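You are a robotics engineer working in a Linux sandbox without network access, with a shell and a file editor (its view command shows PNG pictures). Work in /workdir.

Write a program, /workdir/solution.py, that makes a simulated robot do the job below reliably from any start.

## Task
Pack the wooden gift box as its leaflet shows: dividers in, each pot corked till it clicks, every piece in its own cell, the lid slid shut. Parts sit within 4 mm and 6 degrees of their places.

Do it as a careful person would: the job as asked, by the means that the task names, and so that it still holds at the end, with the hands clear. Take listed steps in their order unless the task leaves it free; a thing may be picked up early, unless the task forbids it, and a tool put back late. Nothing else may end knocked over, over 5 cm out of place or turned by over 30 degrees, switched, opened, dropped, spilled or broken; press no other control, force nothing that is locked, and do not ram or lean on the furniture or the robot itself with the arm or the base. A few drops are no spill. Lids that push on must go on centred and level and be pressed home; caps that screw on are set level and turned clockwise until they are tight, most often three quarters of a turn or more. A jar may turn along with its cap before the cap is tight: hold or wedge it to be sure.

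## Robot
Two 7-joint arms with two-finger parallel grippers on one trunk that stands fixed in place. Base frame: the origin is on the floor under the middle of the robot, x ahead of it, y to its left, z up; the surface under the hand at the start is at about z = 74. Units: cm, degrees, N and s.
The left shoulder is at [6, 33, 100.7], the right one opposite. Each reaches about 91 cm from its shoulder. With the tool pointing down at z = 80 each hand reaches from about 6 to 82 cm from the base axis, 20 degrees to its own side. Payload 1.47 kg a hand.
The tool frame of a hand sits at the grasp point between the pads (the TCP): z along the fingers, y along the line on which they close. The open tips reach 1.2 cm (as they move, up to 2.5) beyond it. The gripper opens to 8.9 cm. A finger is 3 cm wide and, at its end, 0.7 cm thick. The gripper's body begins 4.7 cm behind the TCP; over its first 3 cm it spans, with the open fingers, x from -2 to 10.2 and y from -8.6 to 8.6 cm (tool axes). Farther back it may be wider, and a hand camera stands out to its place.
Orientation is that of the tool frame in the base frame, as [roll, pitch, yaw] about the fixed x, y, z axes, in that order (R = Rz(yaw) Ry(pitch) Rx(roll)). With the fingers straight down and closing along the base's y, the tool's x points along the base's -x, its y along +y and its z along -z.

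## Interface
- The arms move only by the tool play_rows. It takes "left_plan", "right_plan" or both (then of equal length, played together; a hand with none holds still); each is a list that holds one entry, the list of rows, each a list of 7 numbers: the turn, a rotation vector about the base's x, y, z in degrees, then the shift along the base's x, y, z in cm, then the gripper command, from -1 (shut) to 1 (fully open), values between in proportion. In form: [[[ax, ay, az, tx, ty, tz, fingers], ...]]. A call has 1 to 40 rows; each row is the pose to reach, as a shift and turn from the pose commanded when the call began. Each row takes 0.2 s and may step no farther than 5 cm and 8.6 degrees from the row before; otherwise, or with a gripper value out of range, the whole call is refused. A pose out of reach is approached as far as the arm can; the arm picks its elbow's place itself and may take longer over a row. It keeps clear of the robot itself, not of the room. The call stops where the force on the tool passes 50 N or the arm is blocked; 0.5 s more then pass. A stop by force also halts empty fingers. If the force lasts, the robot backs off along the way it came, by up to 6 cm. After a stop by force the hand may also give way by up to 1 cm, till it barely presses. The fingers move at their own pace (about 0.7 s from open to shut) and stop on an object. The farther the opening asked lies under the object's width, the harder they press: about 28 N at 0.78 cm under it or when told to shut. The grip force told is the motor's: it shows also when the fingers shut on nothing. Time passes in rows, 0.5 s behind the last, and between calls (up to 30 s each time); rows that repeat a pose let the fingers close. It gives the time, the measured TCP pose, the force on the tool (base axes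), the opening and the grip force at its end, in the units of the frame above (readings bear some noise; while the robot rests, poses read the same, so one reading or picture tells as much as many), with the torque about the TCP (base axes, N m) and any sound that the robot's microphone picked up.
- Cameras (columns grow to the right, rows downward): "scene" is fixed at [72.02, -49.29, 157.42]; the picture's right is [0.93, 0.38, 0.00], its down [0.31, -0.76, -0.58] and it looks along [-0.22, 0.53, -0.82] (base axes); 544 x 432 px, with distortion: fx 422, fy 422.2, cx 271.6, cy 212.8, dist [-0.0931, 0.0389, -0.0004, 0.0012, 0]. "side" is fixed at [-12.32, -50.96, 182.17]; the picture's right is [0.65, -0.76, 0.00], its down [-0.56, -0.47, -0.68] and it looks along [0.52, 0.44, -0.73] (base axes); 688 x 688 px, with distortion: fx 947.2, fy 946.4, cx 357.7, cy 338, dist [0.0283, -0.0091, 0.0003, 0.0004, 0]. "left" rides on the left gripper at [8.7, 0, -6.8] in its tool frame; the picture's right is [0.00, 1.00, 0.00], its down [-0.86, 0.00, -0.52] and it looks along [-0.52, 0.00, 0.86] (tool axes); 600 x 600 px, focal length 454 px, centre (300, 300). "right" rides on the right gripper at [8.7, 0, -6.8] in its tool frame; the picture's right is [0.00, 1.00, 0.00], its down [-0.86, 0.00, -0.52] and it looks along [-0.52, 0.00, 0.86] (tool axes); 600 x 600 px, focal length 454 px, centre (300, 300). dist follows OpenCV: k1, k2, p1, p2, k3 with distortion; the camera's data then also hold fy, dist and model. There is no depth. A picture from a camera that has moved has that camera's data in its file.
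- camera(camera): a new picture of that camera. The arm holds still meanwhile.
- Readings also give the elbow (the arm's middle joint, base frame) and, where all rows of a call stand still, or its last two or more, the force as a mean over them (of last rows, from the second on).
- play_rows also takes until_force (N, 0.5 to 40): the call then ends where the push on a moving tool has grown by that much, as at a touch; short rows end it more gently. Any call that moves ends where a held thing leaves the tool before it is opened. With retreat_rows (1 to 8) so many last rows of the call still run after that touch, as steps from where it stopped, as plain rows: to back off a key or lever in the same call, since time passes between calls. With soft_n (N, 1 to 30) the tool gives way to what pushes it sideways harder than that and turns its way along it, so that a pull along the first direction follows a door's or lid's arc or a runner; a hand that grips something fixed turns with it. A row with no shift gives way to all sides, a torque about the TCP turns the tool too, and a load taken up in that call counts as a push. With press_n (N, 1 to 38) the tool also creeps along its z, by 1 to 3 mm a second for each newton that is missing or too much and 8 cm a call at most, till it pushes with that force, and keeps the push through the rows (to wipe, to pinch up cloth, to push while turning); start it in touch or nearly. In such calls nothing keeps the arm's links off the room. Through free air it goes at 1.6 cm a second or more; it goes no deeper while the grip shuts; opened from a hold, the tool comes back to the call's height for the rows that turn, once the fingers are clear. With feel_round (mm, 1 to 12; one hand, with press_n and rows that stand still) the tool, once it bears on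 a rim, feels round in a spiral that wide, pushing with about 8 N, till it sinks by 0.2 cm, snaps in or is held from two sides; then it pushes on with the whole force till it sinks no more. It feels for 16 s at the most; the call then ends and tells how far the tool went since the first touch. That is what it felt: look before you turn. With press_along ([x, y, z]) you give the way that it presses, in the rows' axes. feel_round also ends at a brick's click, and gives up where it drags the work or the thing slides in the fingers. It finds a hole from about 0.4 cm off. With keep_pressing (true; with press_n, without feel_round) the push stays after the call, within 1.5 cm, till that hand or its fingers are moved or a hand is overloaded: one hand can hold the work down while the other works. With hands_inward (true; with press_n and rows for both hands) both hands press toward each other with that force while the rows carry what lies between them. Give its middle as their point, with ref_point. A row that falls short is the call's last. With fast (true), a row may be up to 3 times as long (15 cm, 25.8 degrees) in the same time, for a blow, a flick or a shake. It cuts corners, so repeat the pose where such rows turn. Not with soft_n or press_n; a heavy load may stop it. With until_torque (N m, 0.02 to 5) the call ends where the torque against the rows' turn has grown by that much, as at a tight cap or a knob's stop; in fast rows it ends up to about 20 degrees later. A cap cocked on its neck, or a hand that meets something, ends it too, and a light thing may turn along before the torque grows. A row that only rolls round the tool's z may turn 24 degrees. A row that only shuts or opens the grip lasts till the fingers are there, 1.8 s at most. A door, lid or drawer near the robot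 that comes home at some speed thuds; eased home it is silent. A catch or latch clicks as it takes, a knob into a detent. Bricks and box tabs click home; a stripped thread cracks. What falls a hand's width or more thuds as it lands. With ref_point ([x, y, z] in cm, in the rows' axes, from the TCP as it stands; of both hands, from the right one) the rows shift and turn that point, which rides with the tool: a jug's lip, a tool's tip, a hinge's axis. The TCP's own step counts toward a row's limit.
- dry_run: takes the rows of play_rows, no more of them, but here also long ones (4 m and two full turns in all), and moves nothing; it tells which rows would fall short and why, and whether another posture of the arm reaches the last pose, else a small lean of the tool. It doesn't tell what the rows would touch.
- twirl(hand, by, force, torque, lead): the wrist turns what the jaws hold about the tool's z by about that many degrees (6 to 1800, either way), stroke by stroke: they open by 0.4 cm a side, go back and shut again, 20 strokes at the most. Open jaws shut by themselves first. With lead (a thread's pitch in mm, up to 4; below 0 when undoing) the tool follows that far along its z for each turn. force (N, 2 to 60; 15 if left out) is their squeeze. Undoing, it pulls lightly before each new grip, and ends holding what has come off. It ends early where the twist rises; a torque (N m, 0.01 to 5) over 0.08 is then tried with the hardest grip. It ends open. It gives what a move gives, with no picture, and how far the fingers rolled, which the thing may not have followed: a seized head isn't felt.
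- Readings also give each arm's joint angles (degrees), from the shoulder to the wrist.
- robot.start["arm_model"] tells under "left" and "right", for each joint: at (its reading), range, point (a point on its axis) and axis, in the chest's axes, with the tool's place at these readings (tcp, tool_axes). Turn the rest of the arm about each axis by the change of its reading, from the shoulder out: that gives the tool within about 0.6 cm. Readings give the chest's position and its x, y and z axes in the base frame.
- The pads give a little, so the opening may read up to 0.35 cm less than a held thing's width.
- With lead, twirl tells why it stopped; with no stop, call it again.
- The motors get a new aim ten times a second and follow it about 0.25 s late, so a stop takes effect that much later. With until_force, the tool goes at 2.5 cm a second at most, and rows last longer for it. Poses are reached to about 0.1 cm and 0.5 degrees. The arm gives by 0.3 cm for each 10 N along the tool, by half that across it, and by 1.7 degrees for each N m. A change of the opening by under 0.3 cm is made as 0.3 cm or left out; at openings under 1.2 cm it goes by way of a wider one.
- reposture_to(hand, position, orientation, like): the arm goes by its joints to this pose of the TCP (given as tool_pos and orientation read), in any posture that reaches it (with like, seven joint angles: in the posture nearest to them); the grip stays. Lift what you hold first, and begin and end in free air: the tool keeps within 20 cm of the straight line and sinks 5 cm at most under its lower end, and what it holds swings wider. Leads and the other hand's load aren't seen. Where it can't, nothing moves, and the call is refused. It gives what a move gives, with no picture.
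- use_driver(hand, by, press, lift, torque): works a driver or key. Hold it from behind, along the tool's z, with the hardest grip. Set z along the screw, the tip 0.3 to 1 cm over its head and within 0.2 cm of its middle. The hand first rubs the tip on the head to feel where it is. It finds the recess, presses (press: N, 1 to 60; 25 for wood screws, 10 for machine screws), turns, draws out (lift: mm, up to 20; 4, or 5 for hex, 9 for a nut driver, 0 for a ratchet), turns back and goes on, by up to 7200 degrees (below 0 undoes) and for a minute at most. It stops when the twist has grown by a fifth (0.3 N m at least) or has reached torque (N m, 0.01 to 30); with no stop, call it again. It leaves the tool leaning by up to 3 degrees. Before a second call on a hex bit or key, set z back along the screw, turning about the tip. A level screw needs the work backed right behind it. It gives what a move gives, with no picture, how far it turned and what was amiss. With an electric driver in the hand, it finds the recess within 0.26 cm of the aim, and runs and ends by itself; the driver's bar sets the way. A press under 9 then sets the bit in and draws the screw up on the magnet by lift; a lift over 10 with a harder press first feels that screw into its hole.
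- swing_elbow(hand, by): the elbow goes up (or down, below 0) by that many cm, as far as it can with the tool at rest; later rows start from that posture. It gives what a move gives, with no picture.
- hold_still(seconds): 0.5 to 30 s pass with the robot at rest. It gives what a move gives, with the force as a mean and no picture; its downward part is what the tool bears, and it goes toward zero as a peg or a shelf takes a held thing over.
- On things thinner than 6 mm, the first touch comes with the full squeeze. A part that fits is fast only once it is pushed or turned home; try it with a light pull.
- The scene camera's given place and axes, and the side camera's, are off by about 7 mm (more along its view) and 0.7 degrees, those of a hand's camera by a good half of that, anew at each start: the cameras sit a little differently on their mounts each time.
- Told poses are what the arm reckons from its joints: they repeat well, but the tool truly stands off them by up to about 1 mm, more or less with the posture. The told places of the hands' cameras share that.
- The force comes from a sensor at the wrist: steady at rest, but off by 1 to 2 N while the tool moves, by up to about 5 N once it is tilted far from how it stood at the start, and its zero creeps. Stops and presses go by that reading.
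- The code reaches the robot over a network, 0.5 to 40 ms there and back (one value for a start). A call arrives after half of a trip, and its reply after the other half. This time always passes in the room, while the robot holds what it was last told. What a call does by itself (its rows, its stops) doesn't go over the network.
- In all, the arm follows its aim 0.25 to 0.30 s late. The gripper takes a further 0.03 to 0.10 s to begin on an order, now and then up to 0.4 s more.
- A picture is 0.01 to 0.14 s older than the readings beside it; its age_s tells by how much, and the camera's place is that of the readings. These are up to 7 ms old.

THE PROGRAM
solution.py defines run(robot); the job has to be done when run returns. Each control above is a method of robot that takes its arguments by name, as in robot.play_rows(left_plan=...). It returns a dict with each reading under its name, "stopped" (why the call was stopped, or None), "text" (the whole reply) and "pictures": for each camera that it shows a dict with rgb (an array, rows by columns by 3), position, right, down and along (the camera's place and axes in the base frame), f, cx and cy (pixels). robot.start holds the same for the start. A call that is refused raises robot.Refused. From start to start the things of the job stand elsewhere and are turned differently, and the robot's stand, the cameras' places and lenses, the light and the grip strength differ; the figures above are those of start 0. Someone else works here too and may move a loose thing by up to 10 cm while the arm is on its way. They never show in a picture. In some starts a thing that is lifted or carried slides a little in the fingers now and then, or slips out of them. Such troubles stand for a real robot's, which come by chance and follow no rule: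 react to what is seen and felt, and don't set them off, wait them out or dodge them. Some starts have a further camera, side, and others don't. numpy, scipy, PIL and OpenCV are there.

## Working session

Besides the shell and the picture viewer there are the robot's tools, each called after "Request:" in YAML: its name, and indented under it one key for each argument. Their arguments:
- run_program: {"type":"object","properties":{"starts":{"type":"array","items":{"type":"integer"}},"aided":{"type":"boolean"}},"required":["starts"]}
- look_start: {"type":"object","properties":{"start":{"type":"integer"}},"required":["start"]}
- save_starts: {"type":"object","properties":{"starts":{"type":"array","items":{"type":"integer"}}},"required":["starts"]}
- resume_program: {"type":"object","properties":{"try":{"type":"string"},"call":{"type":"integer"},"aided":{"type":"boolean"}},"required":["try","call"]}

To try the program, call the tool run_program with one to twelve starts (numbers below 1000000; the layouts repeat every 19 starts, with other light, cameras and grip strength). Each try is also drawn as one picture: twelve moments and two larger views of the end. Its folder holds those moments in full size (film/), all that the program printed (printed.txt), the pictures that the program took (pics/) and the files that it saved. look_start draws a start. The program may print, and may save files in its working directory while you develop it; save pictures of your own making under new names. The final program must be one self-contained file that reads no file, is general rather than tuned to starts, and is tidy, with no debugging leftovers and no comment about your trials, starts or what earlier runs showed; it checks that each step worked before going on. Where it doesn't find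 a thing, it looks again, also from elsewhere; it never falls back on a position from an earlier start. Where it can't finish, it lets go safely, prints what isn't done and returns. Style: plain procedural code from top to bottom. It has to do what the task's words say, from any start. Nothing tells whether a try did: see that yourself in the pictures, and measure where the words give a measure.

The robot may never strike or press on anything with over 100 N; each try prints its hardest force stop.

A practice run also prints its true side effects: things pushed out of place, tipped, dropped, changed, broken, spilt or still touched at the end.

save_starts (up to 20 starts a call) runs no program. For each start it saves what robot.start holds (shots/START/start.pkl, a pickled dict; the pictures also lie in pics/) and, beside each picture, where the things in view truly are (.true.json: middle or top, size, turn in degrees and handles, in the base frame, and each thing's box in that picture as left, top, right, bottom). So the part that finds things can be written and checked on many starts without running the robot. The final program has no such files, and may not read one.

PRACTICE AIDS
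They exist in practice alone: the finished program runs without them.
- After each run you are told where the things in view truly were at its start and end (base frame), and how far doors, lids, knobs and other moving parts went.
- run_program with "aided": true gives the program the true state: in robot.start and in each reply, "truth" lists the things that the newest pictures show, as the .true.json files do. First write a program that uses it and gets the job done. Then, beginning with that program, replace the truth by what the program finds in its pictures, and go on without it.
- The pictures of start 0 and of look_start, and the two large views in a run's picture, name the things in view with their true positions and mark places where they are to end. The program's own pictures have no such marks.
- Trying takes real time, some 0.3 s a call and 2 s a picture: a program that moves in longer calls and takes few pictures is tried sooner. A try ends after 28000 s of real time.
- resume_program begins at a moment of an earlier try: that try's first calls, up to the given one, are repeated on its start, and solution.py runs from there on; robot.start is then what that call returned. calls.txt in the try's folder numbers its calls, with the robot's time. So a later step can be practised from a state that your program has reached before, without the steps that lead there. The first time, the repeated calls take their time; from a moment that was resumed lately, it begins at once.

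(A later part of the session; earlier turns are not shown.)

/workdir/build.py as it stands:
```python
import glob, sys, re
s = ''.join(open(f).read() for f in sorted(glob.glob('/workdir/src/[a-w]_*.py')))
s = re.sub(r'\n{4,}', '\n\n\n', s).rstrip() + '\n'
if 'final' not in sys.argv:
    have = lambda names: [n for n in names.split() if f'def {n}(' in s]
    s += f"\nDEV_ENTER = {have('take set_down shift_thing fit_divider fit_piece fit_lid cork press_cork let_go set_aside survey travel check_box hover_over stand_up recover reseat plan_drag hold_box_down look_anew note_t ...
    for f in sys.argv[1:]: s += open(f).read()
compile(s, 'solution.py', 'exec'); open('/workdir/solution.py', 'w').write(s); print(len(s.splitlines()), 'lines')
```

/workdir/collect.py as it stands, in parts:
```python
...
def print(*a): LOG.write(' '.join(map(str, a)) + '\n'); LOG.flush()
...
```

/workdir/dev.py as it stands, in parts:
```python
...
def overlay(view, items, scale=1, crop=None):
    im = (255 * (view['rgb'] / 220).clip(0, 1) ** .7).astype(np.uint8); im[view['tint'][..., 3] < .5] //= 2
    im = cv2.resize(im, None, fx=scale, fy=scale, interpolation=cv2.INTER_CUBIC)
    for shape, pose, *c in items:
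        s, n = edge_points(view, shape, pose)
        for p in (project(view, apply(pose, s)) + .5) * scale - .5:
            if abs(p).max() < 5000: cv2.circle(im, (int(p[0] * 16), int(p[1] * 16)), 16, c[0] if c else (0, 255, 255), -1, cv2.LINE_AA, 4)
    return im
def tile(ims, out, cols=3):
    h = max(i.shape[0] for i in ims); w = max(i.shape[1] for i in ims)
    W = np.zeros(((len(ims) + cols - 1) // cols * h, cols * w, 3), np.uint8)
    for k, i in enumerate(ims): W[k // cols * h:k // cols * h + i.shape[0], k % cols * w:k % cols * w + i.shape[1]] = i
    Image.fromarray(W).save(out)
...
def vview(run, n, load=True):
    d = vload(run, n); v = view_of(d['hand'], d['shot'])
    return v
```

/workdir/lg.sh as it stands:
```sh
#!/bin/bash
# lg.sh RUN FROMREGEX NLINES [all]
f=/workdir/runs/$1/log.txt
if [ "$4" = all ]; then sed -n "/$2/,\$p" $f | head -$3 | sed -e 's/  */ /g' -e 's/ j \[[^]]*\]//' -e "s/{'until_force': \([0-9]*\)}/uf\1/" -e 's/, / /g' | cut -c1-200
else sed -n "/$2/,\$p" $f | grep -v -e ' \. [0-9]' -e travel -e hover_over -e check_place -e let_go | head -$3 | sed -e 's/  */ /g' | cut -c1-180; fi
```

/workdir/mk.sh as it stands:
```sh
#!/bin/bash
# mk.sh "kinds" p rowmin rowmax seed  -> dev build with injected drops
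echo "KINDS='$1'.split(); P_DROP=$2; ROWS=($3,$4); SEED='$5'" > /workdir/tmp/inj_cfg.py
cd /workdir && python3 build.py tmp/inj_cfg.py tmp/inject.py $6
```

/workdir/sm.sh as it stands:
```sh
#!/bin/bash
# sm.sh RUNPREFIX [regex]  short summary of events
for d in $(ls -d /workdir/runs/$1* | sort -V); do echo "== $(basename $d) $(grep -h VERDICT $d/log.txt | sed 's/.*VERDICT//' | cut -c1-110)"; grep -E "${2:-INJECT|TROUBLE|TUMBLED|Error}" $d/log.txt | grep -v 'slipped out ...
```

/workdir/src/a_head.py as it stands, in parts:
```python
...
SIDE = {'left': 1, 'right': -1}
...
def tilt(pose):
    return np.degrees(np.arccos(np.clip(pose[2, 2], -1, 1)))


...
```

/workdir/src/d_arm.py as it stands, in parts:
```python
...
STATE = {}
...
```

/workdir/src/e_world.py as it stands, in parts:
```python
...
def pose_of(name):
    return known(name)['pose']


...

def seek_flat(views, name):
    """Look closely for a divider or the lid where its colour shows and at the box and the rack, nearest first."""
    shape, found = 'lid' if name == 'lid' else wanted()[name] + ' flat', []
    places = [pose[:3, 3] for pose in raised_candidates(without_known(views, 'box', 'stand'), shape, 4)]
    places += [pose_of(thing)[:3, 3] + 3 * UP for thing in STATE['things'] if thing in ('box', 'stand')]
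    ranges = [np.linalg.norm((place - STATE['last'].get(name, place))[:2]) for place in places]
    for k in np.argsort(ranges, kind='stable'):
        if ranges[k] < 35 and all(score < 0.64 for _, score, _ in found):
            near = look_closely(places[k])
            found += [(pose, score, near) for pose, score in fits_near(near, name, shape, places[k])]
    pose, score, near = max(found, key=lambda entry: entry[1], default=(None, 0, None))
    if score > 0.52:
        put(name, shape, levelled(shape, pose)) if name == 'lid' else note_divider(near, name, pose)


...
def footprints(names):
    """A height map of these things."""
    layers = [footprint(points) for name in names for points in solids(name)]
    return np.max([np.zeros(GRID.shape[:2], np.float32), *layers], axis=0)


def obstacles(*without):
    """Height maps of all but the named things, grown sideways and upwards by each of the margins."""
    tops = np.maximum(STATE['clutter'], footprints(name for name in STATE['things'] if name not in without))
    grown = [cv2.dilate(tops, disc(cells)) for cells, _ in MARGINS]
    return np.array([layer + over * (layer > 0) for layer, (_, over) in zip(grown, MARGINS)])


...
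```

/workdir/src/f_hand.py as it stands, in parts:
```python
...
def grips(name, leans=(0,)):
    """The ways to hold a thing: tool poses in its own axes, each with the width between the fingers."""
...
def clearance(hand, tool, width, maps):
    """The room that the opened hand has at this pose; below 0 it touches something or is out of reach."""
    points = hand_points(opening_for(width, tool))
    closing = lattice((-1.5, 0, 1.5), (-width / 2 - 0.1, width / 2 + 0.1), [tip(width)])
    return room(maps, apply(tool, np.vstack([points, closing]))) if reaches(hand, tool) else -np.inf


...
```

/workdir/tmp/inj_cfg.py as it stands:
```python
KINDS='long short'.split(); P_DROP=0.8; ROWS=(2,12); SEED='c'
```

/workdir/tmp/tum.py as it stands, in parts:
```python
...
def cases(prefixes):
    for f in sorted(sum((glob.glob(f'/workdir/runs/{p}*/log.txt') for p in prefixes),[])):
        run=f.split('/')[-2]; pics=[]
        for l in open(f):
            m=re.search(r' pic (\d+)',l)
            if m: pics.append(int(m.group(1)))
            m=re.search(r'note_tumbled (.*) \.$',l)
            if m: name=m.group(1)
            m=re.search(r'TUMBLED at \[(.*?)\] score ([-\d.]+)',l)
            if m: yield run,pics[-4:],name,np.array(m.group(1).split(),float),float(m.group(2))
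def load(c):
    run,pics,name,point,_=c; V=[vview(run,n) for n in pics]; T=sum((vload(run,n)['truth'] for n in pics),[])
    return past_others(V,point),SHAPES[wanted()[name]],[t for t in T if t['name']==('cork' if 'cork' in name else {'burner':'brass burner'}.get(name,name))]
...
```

```bash
cd /workdir && ./mk.sh "long short lid" 0.6 4 24 d
```

```text
2010 lines
```

Request:
run_program:
  starts: [7,8,9,10,11,12]
  aided: true

```text
start 7: the program ran to its end; ended at 913 s after 510 calls; force stops 0; side effects: none; picture: runs/015_start7/film.png
truly, at the start (base frame, cm): gift box middle [63.1, -9.3, 77.7], turned -53.0 degrees; long divider middle [61.5, 19.1, 76.1], turned 0.0 degrees; short divider middle [61.5, 15.5, 76.1], turned 0.0 degrees; short divider middle [61.5, 11.9, 76.1], turned 0.0 degrees; red pot middle [47.7, -0.9, 76.2], turned -59.0 degrees; green pot middle [41.9, 11.1, 76.2], turned -77.0 degrees; purple pot middle [36.9, -11.9, 76.2], turned 1.0 degrees; yellow pot middle [46.4, -10.6, 76.2], turned 37.0 degrees; brass burner middle [41.0, -35.8, 76.8], turned 82.0 degrees; match holder middle [49.4, -34.3, 76.8], turned -7.0 degrees; sliding lid middle [65.0, -32.3, 75.0], turned 52.0 degrees; cork middle [49.0, 14.9, 75.0], turned -175.0 degrees; cork middle [56.8, 6.2, 75.0], turned 47.0 degrees; cork middle [44.7, -18.6, 75.0], turned -113.0 degrees; cork middle [39.0, -24.2, 75.0], turned 6.0 degrees; sandal packet middle [48.5, 30.5, 75.1], turned -87.0 degrees
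truly, at the end (base frame, cm): gift box middle [58.1, -5.8, 77.7], turned -89.0 degrees; long divider middle [58.1, -5.8, 76.3], turned -89.0 degrees; short divider middle [58.1, -3.1, 76.3], turned -179.0 degrees; red pot middle [60.6, -0.6, 76.8], turned -59.0 degrees; green pot middle [60.8, -10.9, 76.8], turned -65.0 degrees; yellow pot middle [55.3, -0.6, 76.8], turned 68.0 degrees; brass burner middle [55.5, -5.8, 77.4], turned 162.0 degrees; match holder middle [60.8, -5.8, 77.4], turned 74.0 degrees; sliding lid middle [58.1, -6.0, 81.6], turned -89.0 degrees; cork middle [60.8, -10.9, 79.4], turned -165.0 degrees; cork middle [60.6, -0.6, 79.4], turned -43.0 degrees; cork middle [55.3, -0.6, 79.4], turned 38.0 degrees; cork middle [55.4, -10.9, 79.4], turned 17.0 degrees; mould half middle [42.3, -50.0, 76.3], turned -90.0 degrees; mailer right front ear middle [41.2, 45.5, 74.1], turned to -0.0 degrees (shut 90.0, open 0.0); mailer front wall middle [41.0, 56.0, 74.1], turned to 0.0 degrees (shut 90.0, open 0.0)
truly, parts that move: mailer right front ear turns from 90 (shut) to 0 (open) degrees: -0 at the start, -0 to -0 on the way, -0 at the end; mailer front wall turns from 90 (shut) to 0 (open) degrees: 0 at the start, 0 to 0 on the way, 0 at the end
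Looking again: the long divider slipped out of the fingers.
Looking again: the first short divider slipped out of the fingers.
The box is packed and shut.
VERDICT ok worst 0.28

start 8: the program ran to its end; ended at 1304 s after 764 calls; force stops 0; side effects: none; picture: runs/015_start8/film.png
truly, at the start (base frame, cm): gift box middle [64.2, 11.8, 77.7], turned -92.0 degrees; long divider middle [61.5, 34.1, 76.1], turned 0.0 degrees; short divider middle [61.5, 30.5, 76.1], turned 0.0 degrees; short divider middle [61.5, 26.9, 76.1], turned 0.0 degrees; red pot middle [40.0, 14.3, 76.2], turned -64.0 degrees; green pot middle [49.1, 33.4, 76.2], turned 17.0 degrees; purple pot middle [44.8, 24.7, 76.2], turned 127.0 degrees; yellow pot middle [53.2, 5.9, 76.2], turned 115.0 degrees; brass burner middle [45.2, -0.3, 76.8], turned 148.0 degrees; match holder middle [52.2, 26.4, 76.8], turned -20.0 degrees; sliding lid middle [62.3, -7.8, 75.0], turned 22.0 degrees; cork middle [39.0, -0.5, 75.0], turned 100.0 degrees; cork middle [41.6, -15.5, 75.0], turned -2.0 degrees; cork middle [47.0, -11.4, 75.0], turned 88.0 degrees; cork middle [39.7, -10.0, 75.0], turned -43.0 degrees; sandal packet middle [48.5, 45.5, 75.1], turned -87.0 degrees
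truly, at the end (base frame, cm): gift box middle [60.2, 12.2, 77.7], turned -93.0 degrees; long divider middle [60.2, 12.1, 76.3], turned -93.0 degrees; short divider middle [60.4, 14.8, 76.3], turned -3.0 degrees; short divider middle [60.1, 9.5, 76.3], turned 177.0 degrees; red pot middle [63.1, 17.1, 76.8], turned -36.0 degrees; green pot middle [62.3, 7.0, 76.8], turned 86.0 degrees; purple pot middle [57.3, 7.0, 76.8], turned -148.0 degrees; yellow pot middle [57.8, 17.5, 76.8], turned 121.0 degrees; brass burner middle [57.6, 12.3, 77.4], turned 85.0 degrees; match holder middle [62.9, 12.0, 77.4], turned -13.0 degrees; sliding lid middle [60.2, 12.0, 81.6], turned -93.0 degrees; cork middle [63.1, 17.1, 79.4], turned 107.0 degrees; cork middle [57.3, 7.0, 79.4], turned 23.0 degrees; cork middle [57.8, 17.5, 79.4], turned -156.0 degrees; cork middle [62.3, 7.0, 79.4], turned -12.0 degrees; filling plate middle [42.0, -57.0, 74.5], turned -90.0 degrees
truly, parts that move: mailer right front ear turns from 90 (shut) to 0 (open) degrees: -0 at the start, -0 to -0 on the way, -0 at the end
Looking again: the long divider slipped out of the fingers.
Looking again: the second short divider met the rim of the box.
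Looking again: the second short divider slipped out of the fingers.
Looking again: the second short divider had to be drawn clear.
Looking again: the second short divider had to be drawn clear.
Looking again: the second short divider slipped out of the fingers.
Looking again: the purple pot slipped out of the fingers.
Looking again: the lid is not where it was.
The box is packed and shut.
VERDICT ok worst 0.35

start 9: the program ran to its end; ended at 403 s after 238 calls; force stops 0; side effects: none; picture: runs/015_start9/film.png
truly, at the start (base frame, cm): gift box middle [53.6, -7.5, 77.7], turned 86.0 degrees; long divider middle [56.5, 14.1, 76.1], turned 0.0 degrees; short divider middle [56.5, 10.5, 76.1], turned 0.0 degrees; short divider middle [56.5, 6.9, 76.1], turned 0.0 degrees; red pot middle [47.2, 18.8, 76.2], turned -34.0 degrees; green pot middle [44.9, 6.9, 76.2], turned -136.0 degrees; purple pot middle [35.7, 20.8, 76.2], turned 91.0 degrees; yellow pot middle [35.4, -16.3, 76.2], turned -122.0 degrees; brass burner middle [37.0, 1.6, 76.8], turned -42.0 degrees; match holder middle [67.5, -18.1, 76.8], turned -146.0 degrees; sliding lid middle [62.4, -35.4, 75.0], turned -102.0 degrees; cork middle [38.4, -6.0, 75.0], turned -79.0 degrees; cork middle [48.0, -33.8, 75.0], turned -83.0 degrees; cork middle [48.8, -22.5, 75.0], turned -119.0 degrees; cork middle [36.0, -43.5, 75.0], turned 121.0 degrees; sandal packet middle [43.5, 25.5, 75.1], turned -87.0 degrees
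truly, at the end (base frame, cm): gift box middle [53.3, -7.8, 77.7], turned 88.0 degrees; long divider middle [60.8, 23.6, 75.7], turned 105.0 degrees; short divider middle [56.5, 10.5, 76.1], turned 0.0 degrees; short divider middle [56.5, 6.9, 76.1], turned 0.0 degrees; red pot middle [47.2, 18.8, 76.2], turned -34.0 degrees; green pot middle [44.9, 6.9, 76.2], turned -136.0 degrees; purple pot middle [35.7, 20.8, 76.2], turned 91.0 degrees; yellow pot middle [35.4, -16.3, 76.2], turned -122.0 degrees; brass burner middle [37.0, 1.6, 76.8], turned -42.0 degrees; match holder middle [67.5, -18.1, 76.8], turned -146.0 degrees; sliding lid middle [62.4, -35.4, 75.0], turned -102.0 degrees; cork middle [38.4, -6.0, 75.0], turned -79.0 degrees; cork middle [48.0, -33.8, 75.0], turned -83.0 degrees; cork middle [48.8, -22.5, 75.0], turned -119.0 degrees; cork middle [36.0, -43.5, 75.0], turned 121.0 degrees; mould half middle [37.3, -55.0, 76.3], turned -90.0 degrees
truly, parts that move: mailer front wall turns from 90 (shut) to 0 (open) degrees: 0 at the start, 0 to 0 on the way, 0 at the end
Looking again: the left hand was stopped on its way.
Looking again: the long divider met the rim of the box.
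Looking again: the long divider met the rim of the box.
Looking again: the long divider met the rim of the box.
Looking again: the long divider met the rim of the box.
Not done: long divider, first short divider, second short divider, red pot, green pot, burner, match holder, yellow pot, purple pot, lid.
VERDICT BAD long divider [31.64 -6.4  -0.6 ] tilt 0; short divider [12.15 -2.69 -0.2 ] tilt 0; short divider [17.45 -2.69 -0.2 ] tilt 0 (14) worst 32.29

start 10: the program ran to its end; ended at 492 s after 303 calls; force stops 0; side effects: none; picture: runs/015_start10/film.png
truly, at the start (base frame, cm): gift box middle [65.3, -9.5, 77.7], turned 8.0 degrees; long divider middle [61.5, 14.1, 76.1], turned 0.0 degrees; short divider middle [61.5, 10.5, 76.1], turned 0.0 degrees; short divider middle [61.5, 6.9, 76.1], turned 0.0 degrees; red pot middle [42.9, -10.7, 76.2], turned 178.0 degrees; green pot middle [42.7, 1.6, 76.2], turned -157.0 degrees; purple pot middle [50.8, 0.9, 76.2], turned 49.0 degrees; yellow pot middle [45.5, 11.2, 76.2], turned 12.0 degrees; brass burner middle [72.5, -29.5, 76.8], turned -3.0 degrees; match holder middle [47.0, -30.5, 76.8], turned -67.0 degrees; sliding lid middle [60.4, -33.1, 75.0], turned -85.0 degrees; cork middle [49.8, -22.2, 75.0], turned 175.0 degrees; cork middle [50.2, -16.3, 75.0], turned 84.0 degrees; cork middle [47.9, -37.5, 75.0], turned -152.0 degrees; cork middle [49.0, -9.4, 75.0], turned 155.0 degrees; sandal packet middle [48.5, 25.5, 75.1], turned -87.0 degrees
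truly, at the end (base frame, cm): gift box middle [60.1, -6.0, 77.7], turned 8.0 degrees; long divider middle [60.1, -6.0, 76.3], turned 8.0 degrees; short divider middle [53.0, -7.0, 80.0], turned 117.0 degrees; short divider middle [61.5, 6.9, 76.1], turned 0.0 degrees; red pot middle [42.9, -10.7, 76.2], turned 178.0 degrees; green pot middle [42.7, 1.6, 76.2], turned -157.0 degrees; purple pot middle [40.0, 17.7, 76.2], turned 49.0 degrees; yellow pot middle [45.5, 11.2, 76.2], turned 12.0 degrees; brass burner middle [72.5, -29.5, 76.8], turned -3.0 degrees; match holder middle [47.0, -30.5, 76.8], turned -67.0 degrees; sliding lid middle [60.4, -33.1, 75.0], turned -85.0 degrees; cork middle [49.8, -22.2, 75.0], turned 175.0 degrees; cork middle [50.2, -16.3, 75.0], turned 84.0 degrees; cork middle [47.9, -37.5, 75.0], turned -152.0 degrees; cork middle [44.9, -4.7, 75.0], turned 156.0 degrees; mould half middle [42.3, -55.0, 76.3], turned -90.0 degrees
truly, parts that move: mailer front wall turns from 90 (shut) to 0 (open) degrees: 0 at the start, 0 to 0 on the way, 0 at the end
Looking again: the first short divider slipped out of the fingers.
Looking again: the fingers cannot get at the first short divider.
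Looking again: the fingers cannot get at the first short divider.
Looking again: the fingers cannot get at the first short divider.
Looking again: the fingers cannot get at the first short divider.
Not done: first short divider, second short divider, red pot, green pot, burner, match holder, yellow pot, purple pot, lid.
VERDICT BAD short divider [-9.82 -0.    3.7 ] tilt 45; short divider [-4.52 -0.    3.7 ] tilt 45; sliding lid [ -3.67 -26.88  -6.65] tilt 0 (13) worst 36.28

start 11: the program ran to its end; ended at 1030 s after 613 calls; force stops 0; side effects: none; picture: runs/015_start11/film.png
truly, at the start (base frame, cm): gift box middle [60.1, 15.0, 77.7], turned -91.0 degrees; long divider middle [66.5, 34.1, 76.1], turned 0.0 degrees; short divider middle [66.5, 30.5, 76.1], turned 0.0 degrees; short divider middle [66.5, 26.9, 76.1], turned 0.0 degrees; red pot middle [44.7, 20.7, 76.2], turned 61.0 degrees; green pot middle [53.0, 28.4, 76.2], turned -81.0 degrees; purple pot middle [50.9, 38.3, 76.2], turned -80.0 degrees; yellow pot middle [74.3, 15.0, 76.2], turned -24.0 degrees; brass burner middle [78.0, 5.8, 76.8], turned 53.0 degrees; match holder middle [60.3, -6.4, 76.8], turned 162.0 degrees; sliding lid middle [76.7, -14.6, 75.0], turned -128.0 degrees; cork middle [63.2, 0.3, 75.0], turned -20.0 degrees; cork middle [48.0, 2.6, 75.0], turned 26.0 degrees; cork middle [67.9, 2.3, 75.0], turned 1.0 degrees; cork middle [54.3, 1.6, 75.0], turned -93.0 degrees; filling plate middle [47.0, -57.0, 74.5], turned -90.0 degrees
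truly, at the end (base frame, cm): gift box middle [60.1, 15.0, 77.7], turned -91.0 degrees; long divider middle [60.1, 15.0, 76.3], turned -91.0 degrees; short divider middle [60.2, 17.7, 76.3], turned -1.0 degrees; short divider middle [60.0, 12.3, 76.3], turned -1.0 degrees; red pot middle [62.7, 20.1, 76.8], turned 86.0 degrees; green pot middle [62.5, 9.8, 76.8], turned -5.0 degrees; purple pot middle [50.9, 38.3, 76.2], turned -80.0 degrees; yellow pot middle [51.3, 0.0, 76.2], turned -17.0 degrees; brass burner middle [57.5, 15.1, 77.4], turned 144.0 degrees; match holder middle [62.8, 14.9, 77.4], turned -109.0 degrees; sliding lid middle [76.7, -14.6, 75.0], turned -128.0 degrees; cork middle [50.5, -2.5, 76.2], turned -17.0 degrees; cork middle [62.7, 20.1, 79.4], turned -170.0 degrees; cork middle [67.9, 2.3, 75.0], turned 1.0 degrees; cork middle [62.5, 9.8, 79.4], turned -9.0 degrees; filling plate middle [47.0, -57.0, 74.5], turned -90.0 degrees
truly, parts that move: mailer right front ear turns from 90 (shut) to 0 (open) degrees: -0 at the start, -0 to -0 on the way, -0 at the end
Looking again: the long divider slipped out of the fingers.
Looking again: the second short divider slipped out of the fingers.
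Looking again: the cork 2 is not where it was.
Looking again: the yellow pot slipped out of the fingers.
Looking again: it found no way there; nothing moved.
Looking again: it found no way there; nothing moved.
Looking again: it found no way there; nothing moved.
Looking again: it found no way there; nothing moved.
Not done: yellow pot, purple pot, lid.
VERDICT BAD sliding lid [29.11 17.11 -6.65] tilt 0; yellow pot [20.45 -5.89 -0.6 ] tilt 90; cork [0.16 5.16 0.  ] tilt 0 (5) worst 34.41

start 12: the program ran to its end; ended at 581 s after 318 calls; force stops 0; side effects: none; picture: runs/015_start12/film.png
truly, at the start (base frame, cm): gift box middle [66.9, 2.9, 77.7], turned -177.0 degrees; long divider middle [61.5, 29.1, 76.1], turned 0.0 degrees; short divider middle [61.5, 25.5, 76.1], turned 0.0 degrees; short divider middle [61.5, 21.9, 76.1], turned 0.0 degrees; red pot middle [44.8, 4.8, 76.2], turned -176.0 degrees; green pot middle [48.6, 27.7, 76.2], turned 46.0 degrees; purple pot middle [51.6, 17.4, 76.2], turned -55.0 degrees; yellow pot middle [40.1, 32.5, 76.2], turned 163.0 degrees; brass burner middle [47.3, -11.2, 76.8], turned 116.0 degrees; match holder middle [42.0, -25.7, 76.8], turned 110.0 degrees; sliding lid middle [61.0, -19.7, 75.0], turned -101.0 degrees; cork middle [36.8, 4.7, 75.0], turned -100.0 degrees; cork middle [49.5, -2.8, 75.0], turned -40.0 degrees; cork middle [53.2, 8.4, 75.0], turned -145.0 degrees; cork middle [40.9, -10.5, 75.0], turned -100.0 degrees; sandal packet middle [48.5, 40.5, 75.1], turned -87.0 degrees
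truly, at the end (base frame, cm): gift box middle [62.0, 1.9, 77.7], turned 83.0 degrees; long divider middle [69.6, 15.7, 74.1], turned -7.0 degrees; short divider middle [61.5, 25.5, 76.1], turned 0.0 degrees; short divider middle [61.5, 21.9, 76.1], turned 0.0 degrees; red pot middle [44.8, 4.8, 76.2], turned -176.0 degrees; green pot middle [48.6, 27.7, 76.2], turned 46.0 degrees; purple pot middle [51.6, 17.4, 76.2], turned -55.0 degrees; yellow pot middle [40.1, 32.5, 76.2], turned 163.0 degrees; brass burner middle [47.3, -11.2, 76.8], turned 116.0 degrees; match holder middle [42.0, -25.7, 76.8], turned 110.0 degrees; sliding lid middle [61.0, -19.7, 75.0], turned -101.0 degrees; cork middle [36.8, 4.7, 75.0], turned -100.0 degrees; cork middle [49.5, -2.8, 75.0], turned -40.0 degrees; cork middle [53.2, 8.4, 75.0], turned -145.0 degrees; cork middle [40.9, -10.5, 75.0], turned -100.0 degrees; mould half middle [42.3, -40.0, 76.3], turned -90.0 degrees
truly, parts that move: mailer right inner wall turns from 90 (shut) to 0 (open) degrees: 0 at the start, 0 to 0 on the way, 0 at the end
Looking again: the box is not where it was.
Looking again: the long divider slipped out of the fingers.
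Looking again: the long divider had to be drawn clear.
Looking again: the long divider had to be drawn clear.
Looking again: the long divider had to be drawn clear.
Looking again: the long divider had to be drawn clear.
Not done: long divider, first short divider, second short divider, red pot, green pot, burner, match holder, yellow pot, purple pot, lid.
VERDICT BAD long divider [14.62 -5.86 -2.2 ] tilt 90; short divider [17.14  2.93 -0.2 ] tilt 0; short divider [22.44  2.93 -0.2 ] tilt 0 (14) worst 43.36
```

```bash
cd /workdir; ./sm.sh 015 'INJECT|TROUBLE|Error|hand_over|note_divider|draw_clear' | cut -c1-110
```

```text
== 015_start7  ok worst 0.28
 135.3 INJECT long divider row 6 [59.47 13.75 83.68 y-18.9 t0.2]
 203.3 note_divider . long divider [60.65 17.52 75.69 y-181.8 t1.1]
 234.3 hand_over left
 311.9 INJECT first short divider row 5 [60.96 14.98 83.68 y-14.2 t0.1]
 368.5 note_divider . first short divider [67.30 21.26 74.36 y-93.1 t4.4]
 400.6 hand_over left
== 015_start8  ok worst 0.35
 96.7 INJECT long divider row 0 [61.57 33.97 78.62 y-0.3 t0.5]
 152.8 note_divider . long divider [61.15 33.90 77.10 y30.7 t89.8]
 278.1 INJECT second short divider row 1 [64.60 20.09 83.30 y-2.5 t0.3]
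 297.1 TROUBLE the second short divider met the rim of the box
 357.7 note_divider . second short divider [65.38 23.63 74.00 y12.3 t2.3]
 357.7 draw_clear second short divider .
 386.6 TROUBLE the second short divider had to be drawn clear
 443.4 note_divider . second short divider [68.23 23.48 74.31 y-167.9 t0.5]
 443.4 draw_clear second short divider .
 470.3 TROUBLE the second short divider had to be drawn clear
 527.8 note_divider . second short divider [75.04 34.49 74.00 y10.5 t1.2]
 608.3 note_divider . second short divider [63.91 27.01 75.72 y-161.1 t0.7]
 673.0 hand_over right
1117.2 INJECT lid row 0 [59.23 -11.14 76.04 y14.8 t0.1]
1211.6 TROUBLE the lid is not where it was
== 015_start9  BAD long divider [31.64 -6.4  -0.6 ] tilt 0; short divider [12.15 -2.69 -0.2 ] tilt 0; short di
 97.8 INJECT long divider row 12 [50.63 -0.95 83.68 y59.4 t0.1]
 103.6 TROUBLE the left hand was stopped on its way
 177.9 TROUBLE the long divider met the rim of the box
 244.9 TROUBLE the long divider met the rim of the box
 313.5 TROUBLE the long divider met the rim of the box
 380.3 TROUBLE the long divider met the rim of the box
== 015_start10  BAD short divider [-9.82 -0.    3.7 ] tilt 45; short divider [-4.52 -0.    3.7 ] tilt 45; slid
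 258.3 INJECT first short divider row 15 [52.91 -4.94 83.68 y83.6 t0.0]
 314.1 note_divider . first short divider [62.67 -5.54 76.29 y40.5 t89.5]
 314.1 draw_clear first short divider .
 314.1 TROUBLE the fingers cannot get at the first short divider
 370.2 note_divider . first short divider [62.84 -5.51 76.30 y43.3 t89.6]
 370.2 draw_clear first short divider .
 370.2 TROUBLE the fingers cannot get at the first short divider
 426.2 note_divider . first short divider [62.73 -5.53 76.29 y4.3 t89.6]
 426.2 draw_clear first short divider .
 426.2 TROUBLE the fingers cannot get at the first short divider
 482.1 note_divider . first short divider [62.76 -5.53 76.33 y-15.8 t89.3]
 482.1 draw_clear first short divider .
 482.1 TROUBLE the fingers cannot get at the first short divider
== 015_start11  BAD sliding lid [29.11 17.11 -6.65] tilt 0; yellow pot [20.45 -5.89 -0.6 ] tilt 90; cork [0.16
 154.1 note_divider . long divider [66.44 34.18 76.09 y-14.0 t89.8]
 267.5 INJECT second short divider row 4 [64.90 25.97 83.68 y-0.4 t0.1]
 323.4 note_divider . second short divider [71.14 34.12 74.06 y-267.8 t5.0]
 391.9 hand_over right
 453.5 TROUBLE the cork 2 is not where it was
== 015_start12  BAD long divider [14.62 -5.86 -2.2 ] tilt 90; short divider [17.14  2.93 -0.2 ] tilt 0; short 
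 87.1 TROUBLE the box is not where it was
 202.2 INJECT long divider row 8 [59.71 19.37 83.68 y29.4 t0.2]
 287.2 note_divider . long divider [64.39 17.28 74.31 y-6.6 t3.3]
 287.2 draw_clear long divider .
 320.0 TROUBLE the long divider had to be drawn clear
 377.3 note_divider . long divider [66.89 15.97 73.99 y-186.7 t3.1]
 377.3 draw_clear long divider .
 401.8 TROUBLE the long divider had to be drawn clear
 457.2 note_divider . long divider [69.71 15.64 74.33 y-6.7 t4.5]
 457.2 draw_clear long divider .
 488.8 TROUBLE the long divider had to be drawn clear
 546.8 note_divider . long divider [67.22 16.40 73.99 y-186.9 t0.2]
 546.8 draw_clear long divider .
 571.1 TROUBLE the long divider had to be drawn clear
```

```bash
cd /workdir && ./lg.sh 015_start9 INJECT 12 all | cut -c1-170; ./lg.sh 015_start9 '1[2-9].\.. .*THINGS' 30 | cut -c1-170; echo; ./lg.sh 015_start8 '278.1.*INJECT' 16 all | cut -c1-170
```

```text
 97.8 INJECT long divider row 12 [50.63 -0.95 83.68 y59.4 t0.1]
 102.4 . 65 play l 20 [48.03 -7.61 87.40 y-94.5 t0.5] w 0.32 F [0.8 0.7 1.7] M [0.17 -0.11 -0.06] 
 103.6 . 66 play l 3 [48.03 -7.60 87.41 y-94.5 t0.5] w 0.32 F [0.7 0.8 1.6] M [0.13 -0.12 -0.06] 
 103.6 TROUBLE the left hand was stopped on its way
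 103.6 look_anew
 104.9 . 67 play l 3 [48.08 -7.66 90.91 y-94.4 t0.2] w 0.32 F [0.1 -0.1 -0.2] M [0.01 0.02 -0.01] 
 104.9 survey
 106.1 . 68 play l 2 [48.10 -7.64 97.10 y-94.4 t0.2] w 0.32 F [0.1 -0.1 0.1] M [0.0 0.02 -0.01] 
 109.9 . 69 repo l [41.04 32.01 106.97 y-179.7 t30.9] w 0.32 F [-0.4 -0.2 0.2] M [0.0 -0.05 0.0] 
 110.7 . 70 play l 1 [41.05 31.97 106.98 y-179.8 t30.9] w 0.32 F [-0.4 -0.2 0.1] M [0.0 -0.05 0.0] 
 110.7 pic 19 left
 110.7 HELD long divider [ 6. -0. 2.28] tilt 14 yaw -0.2
 135.6 THINGS stand:57,10,0.0,t0 first short divider:57,10,0.4,t0 second short divider:57,7,0.4,t0 box:53,-8,0.0,t0 lid:62,-36,0.0,t0 red pot:47,19,0.0,t0 green pot:45,7,
 135.6 stand_up red pot
 135.6 stand_up green pot
 135.6 stand_up burner
 135.6 stand_up match holder
 135.6 stand_up yellow pot
 135.6 stand_up purple pot
 135.6 stand_up cork 1
 135.6 stand_up cork 2
 135.6 stand_up cork 3
 135.6 stand_up cork 4
 135.6 fit_divider long divider
 160.8 pic 27 left
 160.8 HELD long divider [6.11 0.06 1.67] tilt 11 yaw -0.1
 160.8 fit ['box'] ([53.35 -7.80 74.00 y88.1 t0.0] 0.69) moved [-0.01 0.07 0.06 0. ] err [ 0.05 -0. 0.04] 0.1
 160.8 reseat left [47.74 -8.12 81.48 y88.1 t0.0]
 164.3 feel left [47.74 -8.13 84.67 y-91.9 t0.0] 10 0.20 -> 0.76
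 172.1 feel left [47.74 -8.13 84.67 y-91.9 t0.0] 10 0.20 -> 0.48
 175.1 pic 28 left
 175.1 HELD long divider [ 6.23 -0.08 -0.1 ] tilt 0 yaw -0.1
 175.1 fit ['box'] ([53.28 -7.81 74.00 y88.2 t0.0] 0.82) moved [ 0.07 -0.07 -0.01 0. ] err [-0.02 -0.01 0.04] 0.2
 177.9 feel left [53.29 -7.82 81.79 y-69.8 t0.0] 4 -> 2.39
 177.9 TROUBLE the long divider met the rim of the box
 177.9 look_anew
 179.5 survey
 184.9 pic 29 left
 184.9 HELD long divider [ 6.23 -0.03 -0.17] tilt 31 yaw -0.1
 187.9 pic 30 left
 187.9 HELD long divider [ 6.21 0.03 -0.16] tilt 31 yaw 0.0
 190.7 pic 31 left

 278.1 INJECT second short divider row 1 [64.60 20.09 83.30 y-2.5 t0.3]
 280.5 . 170 play l 9 [62.66 20.18 86.64 y-182.5 t0.1] w 0.29 F [-4.8 0.9 13.7] M [0.02 0.24 0.01] 
 281.6 . 171 play l 3 [62.67 20.18 86.63 y-182.5 t0.1] w 0.29 F [-4.7 0.8 13.2] M [0.01 0.06 0.01] 
 281.6 feel left [62.56 20.16 84.72 y-182.4 t0.0] 10 0.20 -> 1.91
 283.0 . 172 play l 1 [62.68 20.18 86.63 y-182.5 t0.0] w 1.27 F [-0.3 0.1 -0.2] M [-0.01 -0.05 0.01] 
 284.5 . 173 play l 5 uf12 [62.44 20.26 84.29 y-182.5 t0.0] w 1.27 F [-0.4 -0.1 0.1] M [0.02 -0.07 0.01] 
 285.8 . 174 play l 4 uf12 [62.58 20.10 85.18 y-182.1 t0.4] w 1.27 F [-0.5 0.2 -0.1] M [-0.03 -0.09 0.01] 
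 286.9 . 175 play l 1 [62.58 20.10 85.18 y-182.1 t0.4] w 0.29 F [-0.5 -0.3 0.1] M [0.03 -0.08 0.01] 
 288.2 . 176 play l 4 [62.56 20.12 87.50 y-182.1 t0.4] w 0.29 F [-0.6 0.1 0.0] M [-0.01 -0.09 0.01] 
 291.6 . 177 play l 14 uf10 [62.61 20.20 85.19 y-182.1 t0.2] w 0.29 F [-1.9 0.7 7.6] M [0.1 0.15 -0.01] 
 291.6 feel left [62.56 20.16 84.72 y-182.4 t0.0] 10 0.20 -> 0.47
 292.7 . 178 play l 3 [62.55 20.17 85.91 y-182.1 t0.2] w 0.29 F [-0.4 -0.1 0.0] M [0.01 -0.07 0.0] 
 292.7 hover_over left box . 0.50
 292.7 travel left [62.22 8.29 87.42 y-160.4 t0.0]
 294.8 . 179 play l 8 [62.21 8.24 87.43 y-160.6 t0.3] w 0.29 F [-0.6 0.0 0.2] M [-0.01 -0.08 0.01] 
 294.8 pic 40 left
```

```bash
cd /workdir && ./lg.sh 015_start11 'yellow pot slipped' 200 | grep -v ' pic ' | head -24 | cut -c1-170; tail -12 runs/015_start11/log.txt | cut -c1-150; echo;  ./lg.sh 015_start12 '287.2.*draw_clear' 14 all | cut -c1-170; grep TUMBLED runs/015_start10/log.txt | head -4 | cut -c1-170
```

```text
 796.9 TROUBLE the yellow pot slipped out of the fingers
 796.9 look_anew
 798.8 survey
 826.9 find box (60.0 14.9 -91) 0.91 (60.0 14.9 -91) 0.91
 826.9 find lid (76.7 -14.6 -127) 0.89 (77.7 -13.3 52) 0.69
 826.9 note_tumbled yellow pot .
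 848.5 TUMBLED at [59.6 38.4 79.6] score 0.73 tilt 91 c [60.18 38.83 76.16] true yellow pot 90 err [ 0.58 0.23 -0.04]
 848.5 THINGS stand:66,30,0.0,t0 box:60,15,0.0,t0 lid:77,-15,0.0,t0 purple pot:51,38,0.0,t0 cork 4:68,2,0.0,t0 yellow pot:58,38,2.3,t91 MISSING []
 848.5 stand_up purple pot
 848.5 stand_up cork 4
 848.5 stand_up yellow pot
 848.5 resting_pose yellow pot left [-1.39 -0.37 1.31 y15.0 t75.0] 4.40 0 -> None
 848.5 resting_pose yellow pot left [-1.39 -0.37 1.31 y-165.0 t75.0] 4.40 0 -> None
 848.5 resting_pose yellow pot left [-1.25 -0.33 0.90 y-165.0 t60.0] 4.40 0 -> None
 848.5 resting_pose yellow pot left [-1.44 -0.39 2.25 y15.0 t90.0] 4.40 0 -> None
 848.5 resting_pose yellow pot left [-1.44 -0.39 2.25 y-165.0 t90.0] 4.40 0 -> None
 848.5 resting_pose yellow pot left [-1.39 -0.37 2.79 y15.0 t75.0] 4.40 0 -> None
 848.5 resting_pose yellow pot left [-1.44 0.00 1.31 y0.0 t75.0] 4.40 0 -> None
 848.5 resting_pose yellow pot left [-1.44 0.00 1.31 y-180.0 t75.0] 4.40 0 -> None
 848.5 resting_pose yellow pot left [-1.49 0.00 2.25 y0.0 t90.0] 4.40 0 -> None
 848.5 resting_pose yellow pot left [-1.49 0.00 2.25 y-180.0 t90.0] 4.40 0 -> None
 848.5 resting_pose yellow pot left [-1.39 -0.37 2.79 y-165.0 t75.0] 4.40 0 -> None
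 848.5 resting_pose yellow pot left [-1.29 0.00 0.90 y-180.0 t60.0] 4.40 0 -> None
 848.5 resting_pose yellow pot left [-1.44 0.00 2.79 y0.0 t75.0] 4.40 0 -> None
1029.5 end sliding lid [29.11 17.11 -6.65] 0
1029.5 end brass burner [-0.05  0.05  0.  ] 0
1029.5 end match holder [0.05 0.05 0.  ] 0
1029.5 end red pot [ 0.16 -0.14 -0.  ] 0
1029.5 end cork [ 0.16 -0.14  0.  ] 0
1029.5 end green pot [-0.14 -0.16 -0.  ] 0
1029.5 end cork [-0.14 -0.16  0.  ] 0
1029.5 end yellow pot [20.45 -5.89 -0.6 ] 90
1029.5 end cork [0.16 5.16 0.  ] 0
1029.5 end purple pot [-28.44  -6.96  -0.6 ] 0
1029.5 end cork [-0.14  5.14  0.  ] 0
1029.5 VERDICT BAD sliding lid [29.11 17.11 -6.65] tilt 0; yellow pot [20.45 -5.89 -0.6 ] tilt 90; cork [0.16 5.16 0.  ] tilt 0 (5) worst 34.41

 287.2 draw_clear long divider .
 306.0 . 168 play l 1 [62.44 17.72 91.00 y-95.3 t0.0] w 0.0 F [0.4 -0.1 0.4] M [0.02 0.07 0.01] 
 306.0 travel left [67.50 16.94 80.52 y-150.0 t0.0]
 308.6 . 169 play l 10 [67.60 16.94 90.98 y-149.8 t0.1] w 0.0 F [0.2 -0.1 0.2] M [0.03 0.02 0.01] 
 313.6 . 170 play l 22 uf12 [67.47 16.98 80.56 y-149.7 t0.2] w 0.0 F [0.3 -0.5 0.5] M [0.08 0.05 0.0] 
 317.2 . 171 play l 16 uf4 [67.45 16.96 76.73 y-150.3 t0.1] w 0.0 F [0.3 -0.4 0.5] M [0.05 0.03 0.02] stopped in row 16 (left hand): the force on the tool changed 
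 317.2 feel left [67.50 16.94 76.02 y-150.0 t0.0] 4 0.30 -> 0.71
 320.0 . 172 play l 11 {'press_n': 7} [70.15 15.43 76.70 y-150.2 t0.3] w 0.0 F [-1.8 1.6 6.9] M [0.08 0.16 -0.01] 
 320.0 TROUBLE the long divider had to be drawn clear
 320.0 look_anew
 321.3 . 173 play l 1 [70.12 15.44 76.76 y-150.3 t0.2] w 0.39 F [0.7 -0.4 0.6] M [0.06 0.09 0.0] 
 323.9 . 174 play l 10 [70.05 15.38 90.54 y-150.3 t0.3] w 0.39 F [1.0 0.0 -0.3] M [0.01 0.18 0.01] 
 323.9 survey
 324.6 . 175 play l 1 [70.05 15.35 91.02 y-150.3 t0.2] w 0.39 F [0.5 -0.3 0.1] M [0.03 0.08 0.0] 
 314.1       TUMBLED at [62.4  -4.4  76.65] score 0.7 tilt 89 c [62.69 -5.68 76.29] true long divider 1 err [ 2.59  0.32 -0.01]
 370.2       TUMBLED at [62.4  -4.4  76.65] score 0.66 tilt 90 c [62.86 -5.66 76.3 ] true long divider 1 err [ 2.76  0.34 -0.  ]
 426.2       TUMBLED at [62.4  -4.4  76.65] score 0.69 tilt 90 c [62.75 -5.68 76.29] true long divider 1 err [ 2.65  0.32 -0.01]
 482.1       TUMBLED at [62.4  -4.4  76.65] score 0.69 tilt 89 c [62.78 -5.68 76.33] true long divider 1 err [2.68 0.32 0.03]
```

```bash
cd /workdir && ls runs/015_start12/s*.pkl runs/015_start11/s*.pkl; grep -v resting_pose runs/015_start11/log.txt | sed -n '/848.5.*stand_up yellow/,$p' | grep -v -e ' pic ' -e stand_up | head -60 | grep -v ' \. [0-9]* play' | sed -e 's/  */ /g' | cut -c1-150; cat > tmp/dc2.py <<'EOF'
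exec(open('/workdir/dev.py').read())
ims=[]
for f in sys.argv[2:]:
    STATE.update(pickle.load(open(f,'rb'))); name=sys.argv[1]
    maps=obstacles(name); print(f, pose_of(name)[:3,3], tilt(pose_of(name)), [[round(float(clearance(h,pose_of(name)@g,w,maps)),2) for g,w in grips(name)] for h in SIDE])
    im=np.dstack([STATE['clutter']*30, footprints(STATE['things'])*30+ (footprints(STATE['things'])>0)*60, (footprints([name])>0)*255]).clip(0,255).astype(np.uint8)[::-1,::-1]
    ims.append(cv2.resize(im[:, 60:240],None,fx=2,fy=2,interpolation=cv2.INTER_NEAREST))
tile(ims,'/workdir/tmp/o.png',4)
EOF
python3 tmp/dc2.py "long divider" $(ls runs/015_start12/s*.pkl | tail -4)
```

```text
runs/015_start11/s016.pkl
runs/015_start11/s030.pkl
runs/015_start11/s050.pkl
runs/015_start11/s067.pkl
runs/015_start11/s109.pkl
runs/015_start11/s121.pkl
runs/015_start11/s129.pkl
runs/015_start11/s137.pkl
runs/015_start12/s016.pkl
runs/015_start12/s025.pkl
runs/015_start12/s046.pkl
runs/015_start12/s058.pkl
runs/015_start12/s070.pkl
runs/015_start12/s082.pkl
 848.5 take left yellow pot [-1.39 -0.37 1.31 y-165.0 t75.0] 4.40
 857.1 travel left [58.39 35.97 82.84 y-153.8 t20.1]
 859.0 . 499 repo l [58.36 35.93 91.00 y-154.0 t20.1] w 6.37 F [-0.1, 0.1, -0.4] M [0.03, -0.03, -0.03] j [-19, -21, 40] 
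 866.1 feel left [58.94 37.79 77.64 y-153.8 t20.1] -> 0.00
 867.9 set_down left [51.81 2.11 76.21 y-106.1 t90.0]
 867.9 travel left [51.45 0.87 79.85 y73.9 t15.0]
 881.8 feel left [51.45 0.87 77.35 y73.9 t15.0] 5 0.20 -> 0.41
 881.8 let_go left
 884.3 note_tumbled yellow pot .
 887.2 . 510 repo l [29.96 50.04 103.97 y74.8 t0.0] w 5.95 F [0.2, 0.2, -0.6] M [-0.02, 0.03, -0.01] j [-2, -1, -139] 
 893.6 . 511 repo r [49.54 -1.12 90.97 y66.2 t0.0] w 8.83 F [0.1, 0.3, -0.7] M [-0.04, 0.02, -0.01] j [2, -1, 150] 
 896.7 . 514 repo r [49.54 -1.15 90.95 y-213.8 t0.2] w 8.83 F [0.4, 0.2, -0.4] M [-0.03, 0.06, -0.01] j [3, -1, 71] 
 899.8 . 517 repo r [49.61 -1.19 90.97 y-133.8 t0.2] w 8.83 F [0.2, 0.2, -0.7] M [-0.03, 0.03, -0.01] j [1, 0, -10] 
 903.1 . 520 repo r [49.59 -1.17 90.97 y-43.7 t0.1] w 8.83 F [0.3, 0.4, -0.3] M [-0.05, 0.04, 0.0] j [3, -1, -99] 
 903.9 TUMBLED at [51.2 -0. 76.21] score 0.73 tilt 89 c [51.06 -0.69 76.15] true yellow pot 90 err [-0.24 -0.69 -0.05]
 903.9 take left yellow pot [-0.75 0.00 3.51 y0.0 t30.0] 4.40
 913.2 . 523 repo r [30.09 -49.98 104.04 y-74.8 t0.1] w 8.83 F [0.3, 0.5, -0.5] M [-0.08, 0.04, -0.01] j [-2, -1, -139] 
 914.2 travel left [48.57 -8.97 81.84 y-106.7 t59.1]
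 914.2 look_anew
 914.2 survey
 917.2 . 525 repo l [40.98 32.00 106.95 y-180.1 t31.0] w 6.43 F [-0.3, -0.1, -0.6] M [0.02, -0.07, 0.0] j [24, 31, -23] 
 920.6 . 528 repo l [61.03 30.95 107.00 y-180.0 t30.7] w 8.9 F [-0.1, -0.4, -0.5] M [0.07, -0.05, 0.02] j [-34, -11, 10] 
 923.4 . 531 repo l [61.03 6.92 106.99 y-179.8 t30.8] w 8.9 F [0.1, -0.4, -0.3] M [0.06, -0.02, 0.01] j [23, -24, 43] 
 925.6 . 534 repo l [41.00 8.04 107.02 y-180.0 t31.2] w 8.9 F [-0.1, -0.3, -0.2] M [0.07, -0.02, 0.02] j [8, -23, 54] 
 930.9 . 537 repo l [30.01 50.01 103.97 y75.0 t0.1] w 8.9 F [0.1, 0.0, -0.4] M [0.01, 0.03, -0.01] j [-2, -2, -139] 
 934.8 . 538 repo r [40.97 -32.05 107.01 y-179.9 t30.9] w 8.83 F [0.2, 0.4, -0.6] M [-0.05, -0.02, -0.03] j [22, 29, -22] 
 937.8 . 541 repo r [60.99 -31.01 106.97 y-180.0 t30.9] w 8.83 F [-0.1, 0.1, -0.5] M [-0.02, -0.05, -0.02] j [-33, -11, 10] 
 940.5 . 544 repo r [61.00 -6.94 107.04 y-180.3 t31.0] w 8.83 F [0.3, 0.5, -0.4] M [-0.06, 0.01, -0.04] j [26, -25, 44] 
 943.5 . 547 repo r [40.99 -8.02 107.01 y-180.0 t30.9] w 8.83 F [0.4, 0.2, -0.4] M [-0.02, 0.01, -0.03] j [8, -22, 54] 
 944.3 find box (60.0 14.9 -91) 0.91 (60.0 14.9 -91) 0.91
 944.3 find lid (76.7 -14.6 -127) 0.90 (77.7 -13.3 52) 0.70
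 944.3 THINGS stand:66,30,0.0,t0 box:60,15,0.0,t0 lid:77,-15,0.0,t0 yellow pot:52,2,2.2,t89 purple pot:51,38,0.0,t0 cork 4:68,2,0.0,t0 MISSING []
 944.3 take left yellow pot [-0.75 0.00 3.51 y0.0 t30.0] 4.40
 952.3 . 550 repo r [30.02 -50.00 104.00 y-75.1 t0.1] w 8.83 F [0.4, 0.2, -0.2] M [-0.02, 0.06, -0.02] j [-2, -1, -139] 
 953.3 travel left [48.56 -9.06 81.84 y-106.7 t59.1]
runs/015_start12/s046.pkl [64.39 17.3  74.  ] 0.0 [[-0.07, -inf, -0.06, -inf, -0.02, -inf, -0.01, -inf], [-inf, -inf, -inf, -inf, -inf, -inf, -inf, -inf]]
runs/015_start12/s058.pkl [66.89 15.97 74.  ] 8.537736462515939e-07 [[-0.09, -inf, -0.09, -inf, -inf, -inf, -inf, -inf], [-inf, -inf, -inf, -inf, -inf, -inf, -inf, -inf]]
runs/015_start12/s070.pkl [69.71 15.66 74.  ] 0.0 [[-0.07, -inf, -0.08, -inf, -inf, -inf, -inf, -inf], [-inf, -inf, -inf, -inf, -inf, -inf, -inf, -inf]]
runs/015_start12/s082.pkl [67.22 16.4  74.  ] 0.0 [[-0.08, -inf, -0.08, -inf, -inf, -inf, -inf, -inf], [-inf, -inf, -inf, -inf, -inf, -inf, -inf, -inf]]
```

```bash
cd /workdir && grep -n -A6 "seek_flat" runs/015_start10/log.txt | head -3 | cut -c1-80; sed -n '/seek_flat/,/TUMBLED/p' runs/015_start10/log.txt | grep ' pic ' | head -4; python3 - <<'EOF'
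exec(open('/workdir/dev.py').read())
import re
L=open('/workdir/runs/015_start10/log.txt').read(); L=L[L.index('seek_flat'):]; ns=[int(x) for x in re.findall(r' pic (\d+)',L)[:4]]
ims=[overlay(vview('015_start10',n),[])[60:460,100:500] for n in ns]
o=np.array(Image.open('/workdir/tmp/o.png'))[:400,:800]
tile([np.hstack(ims[:2]),np.hstack(ims[2:]),o],'/workdir/tmp/o2.png',1)
EOF
```

```text
277: 296.3     seek_flat . first short divider
278- 304.0       . 173 repo r   [58.36 -7.00 90.99 y56.5 t0.1] w 8.87 F [-0.4, -
279- 304.7       . 174 play r 1  [58.33 -6.99 91.02 y56.6 t0.1] w 8.87 F [-0.4, 
 304.7       pic 38 right
 307.8       pic 39 right
 310.8       pic 40 right
 314.1       pic 41 right
```

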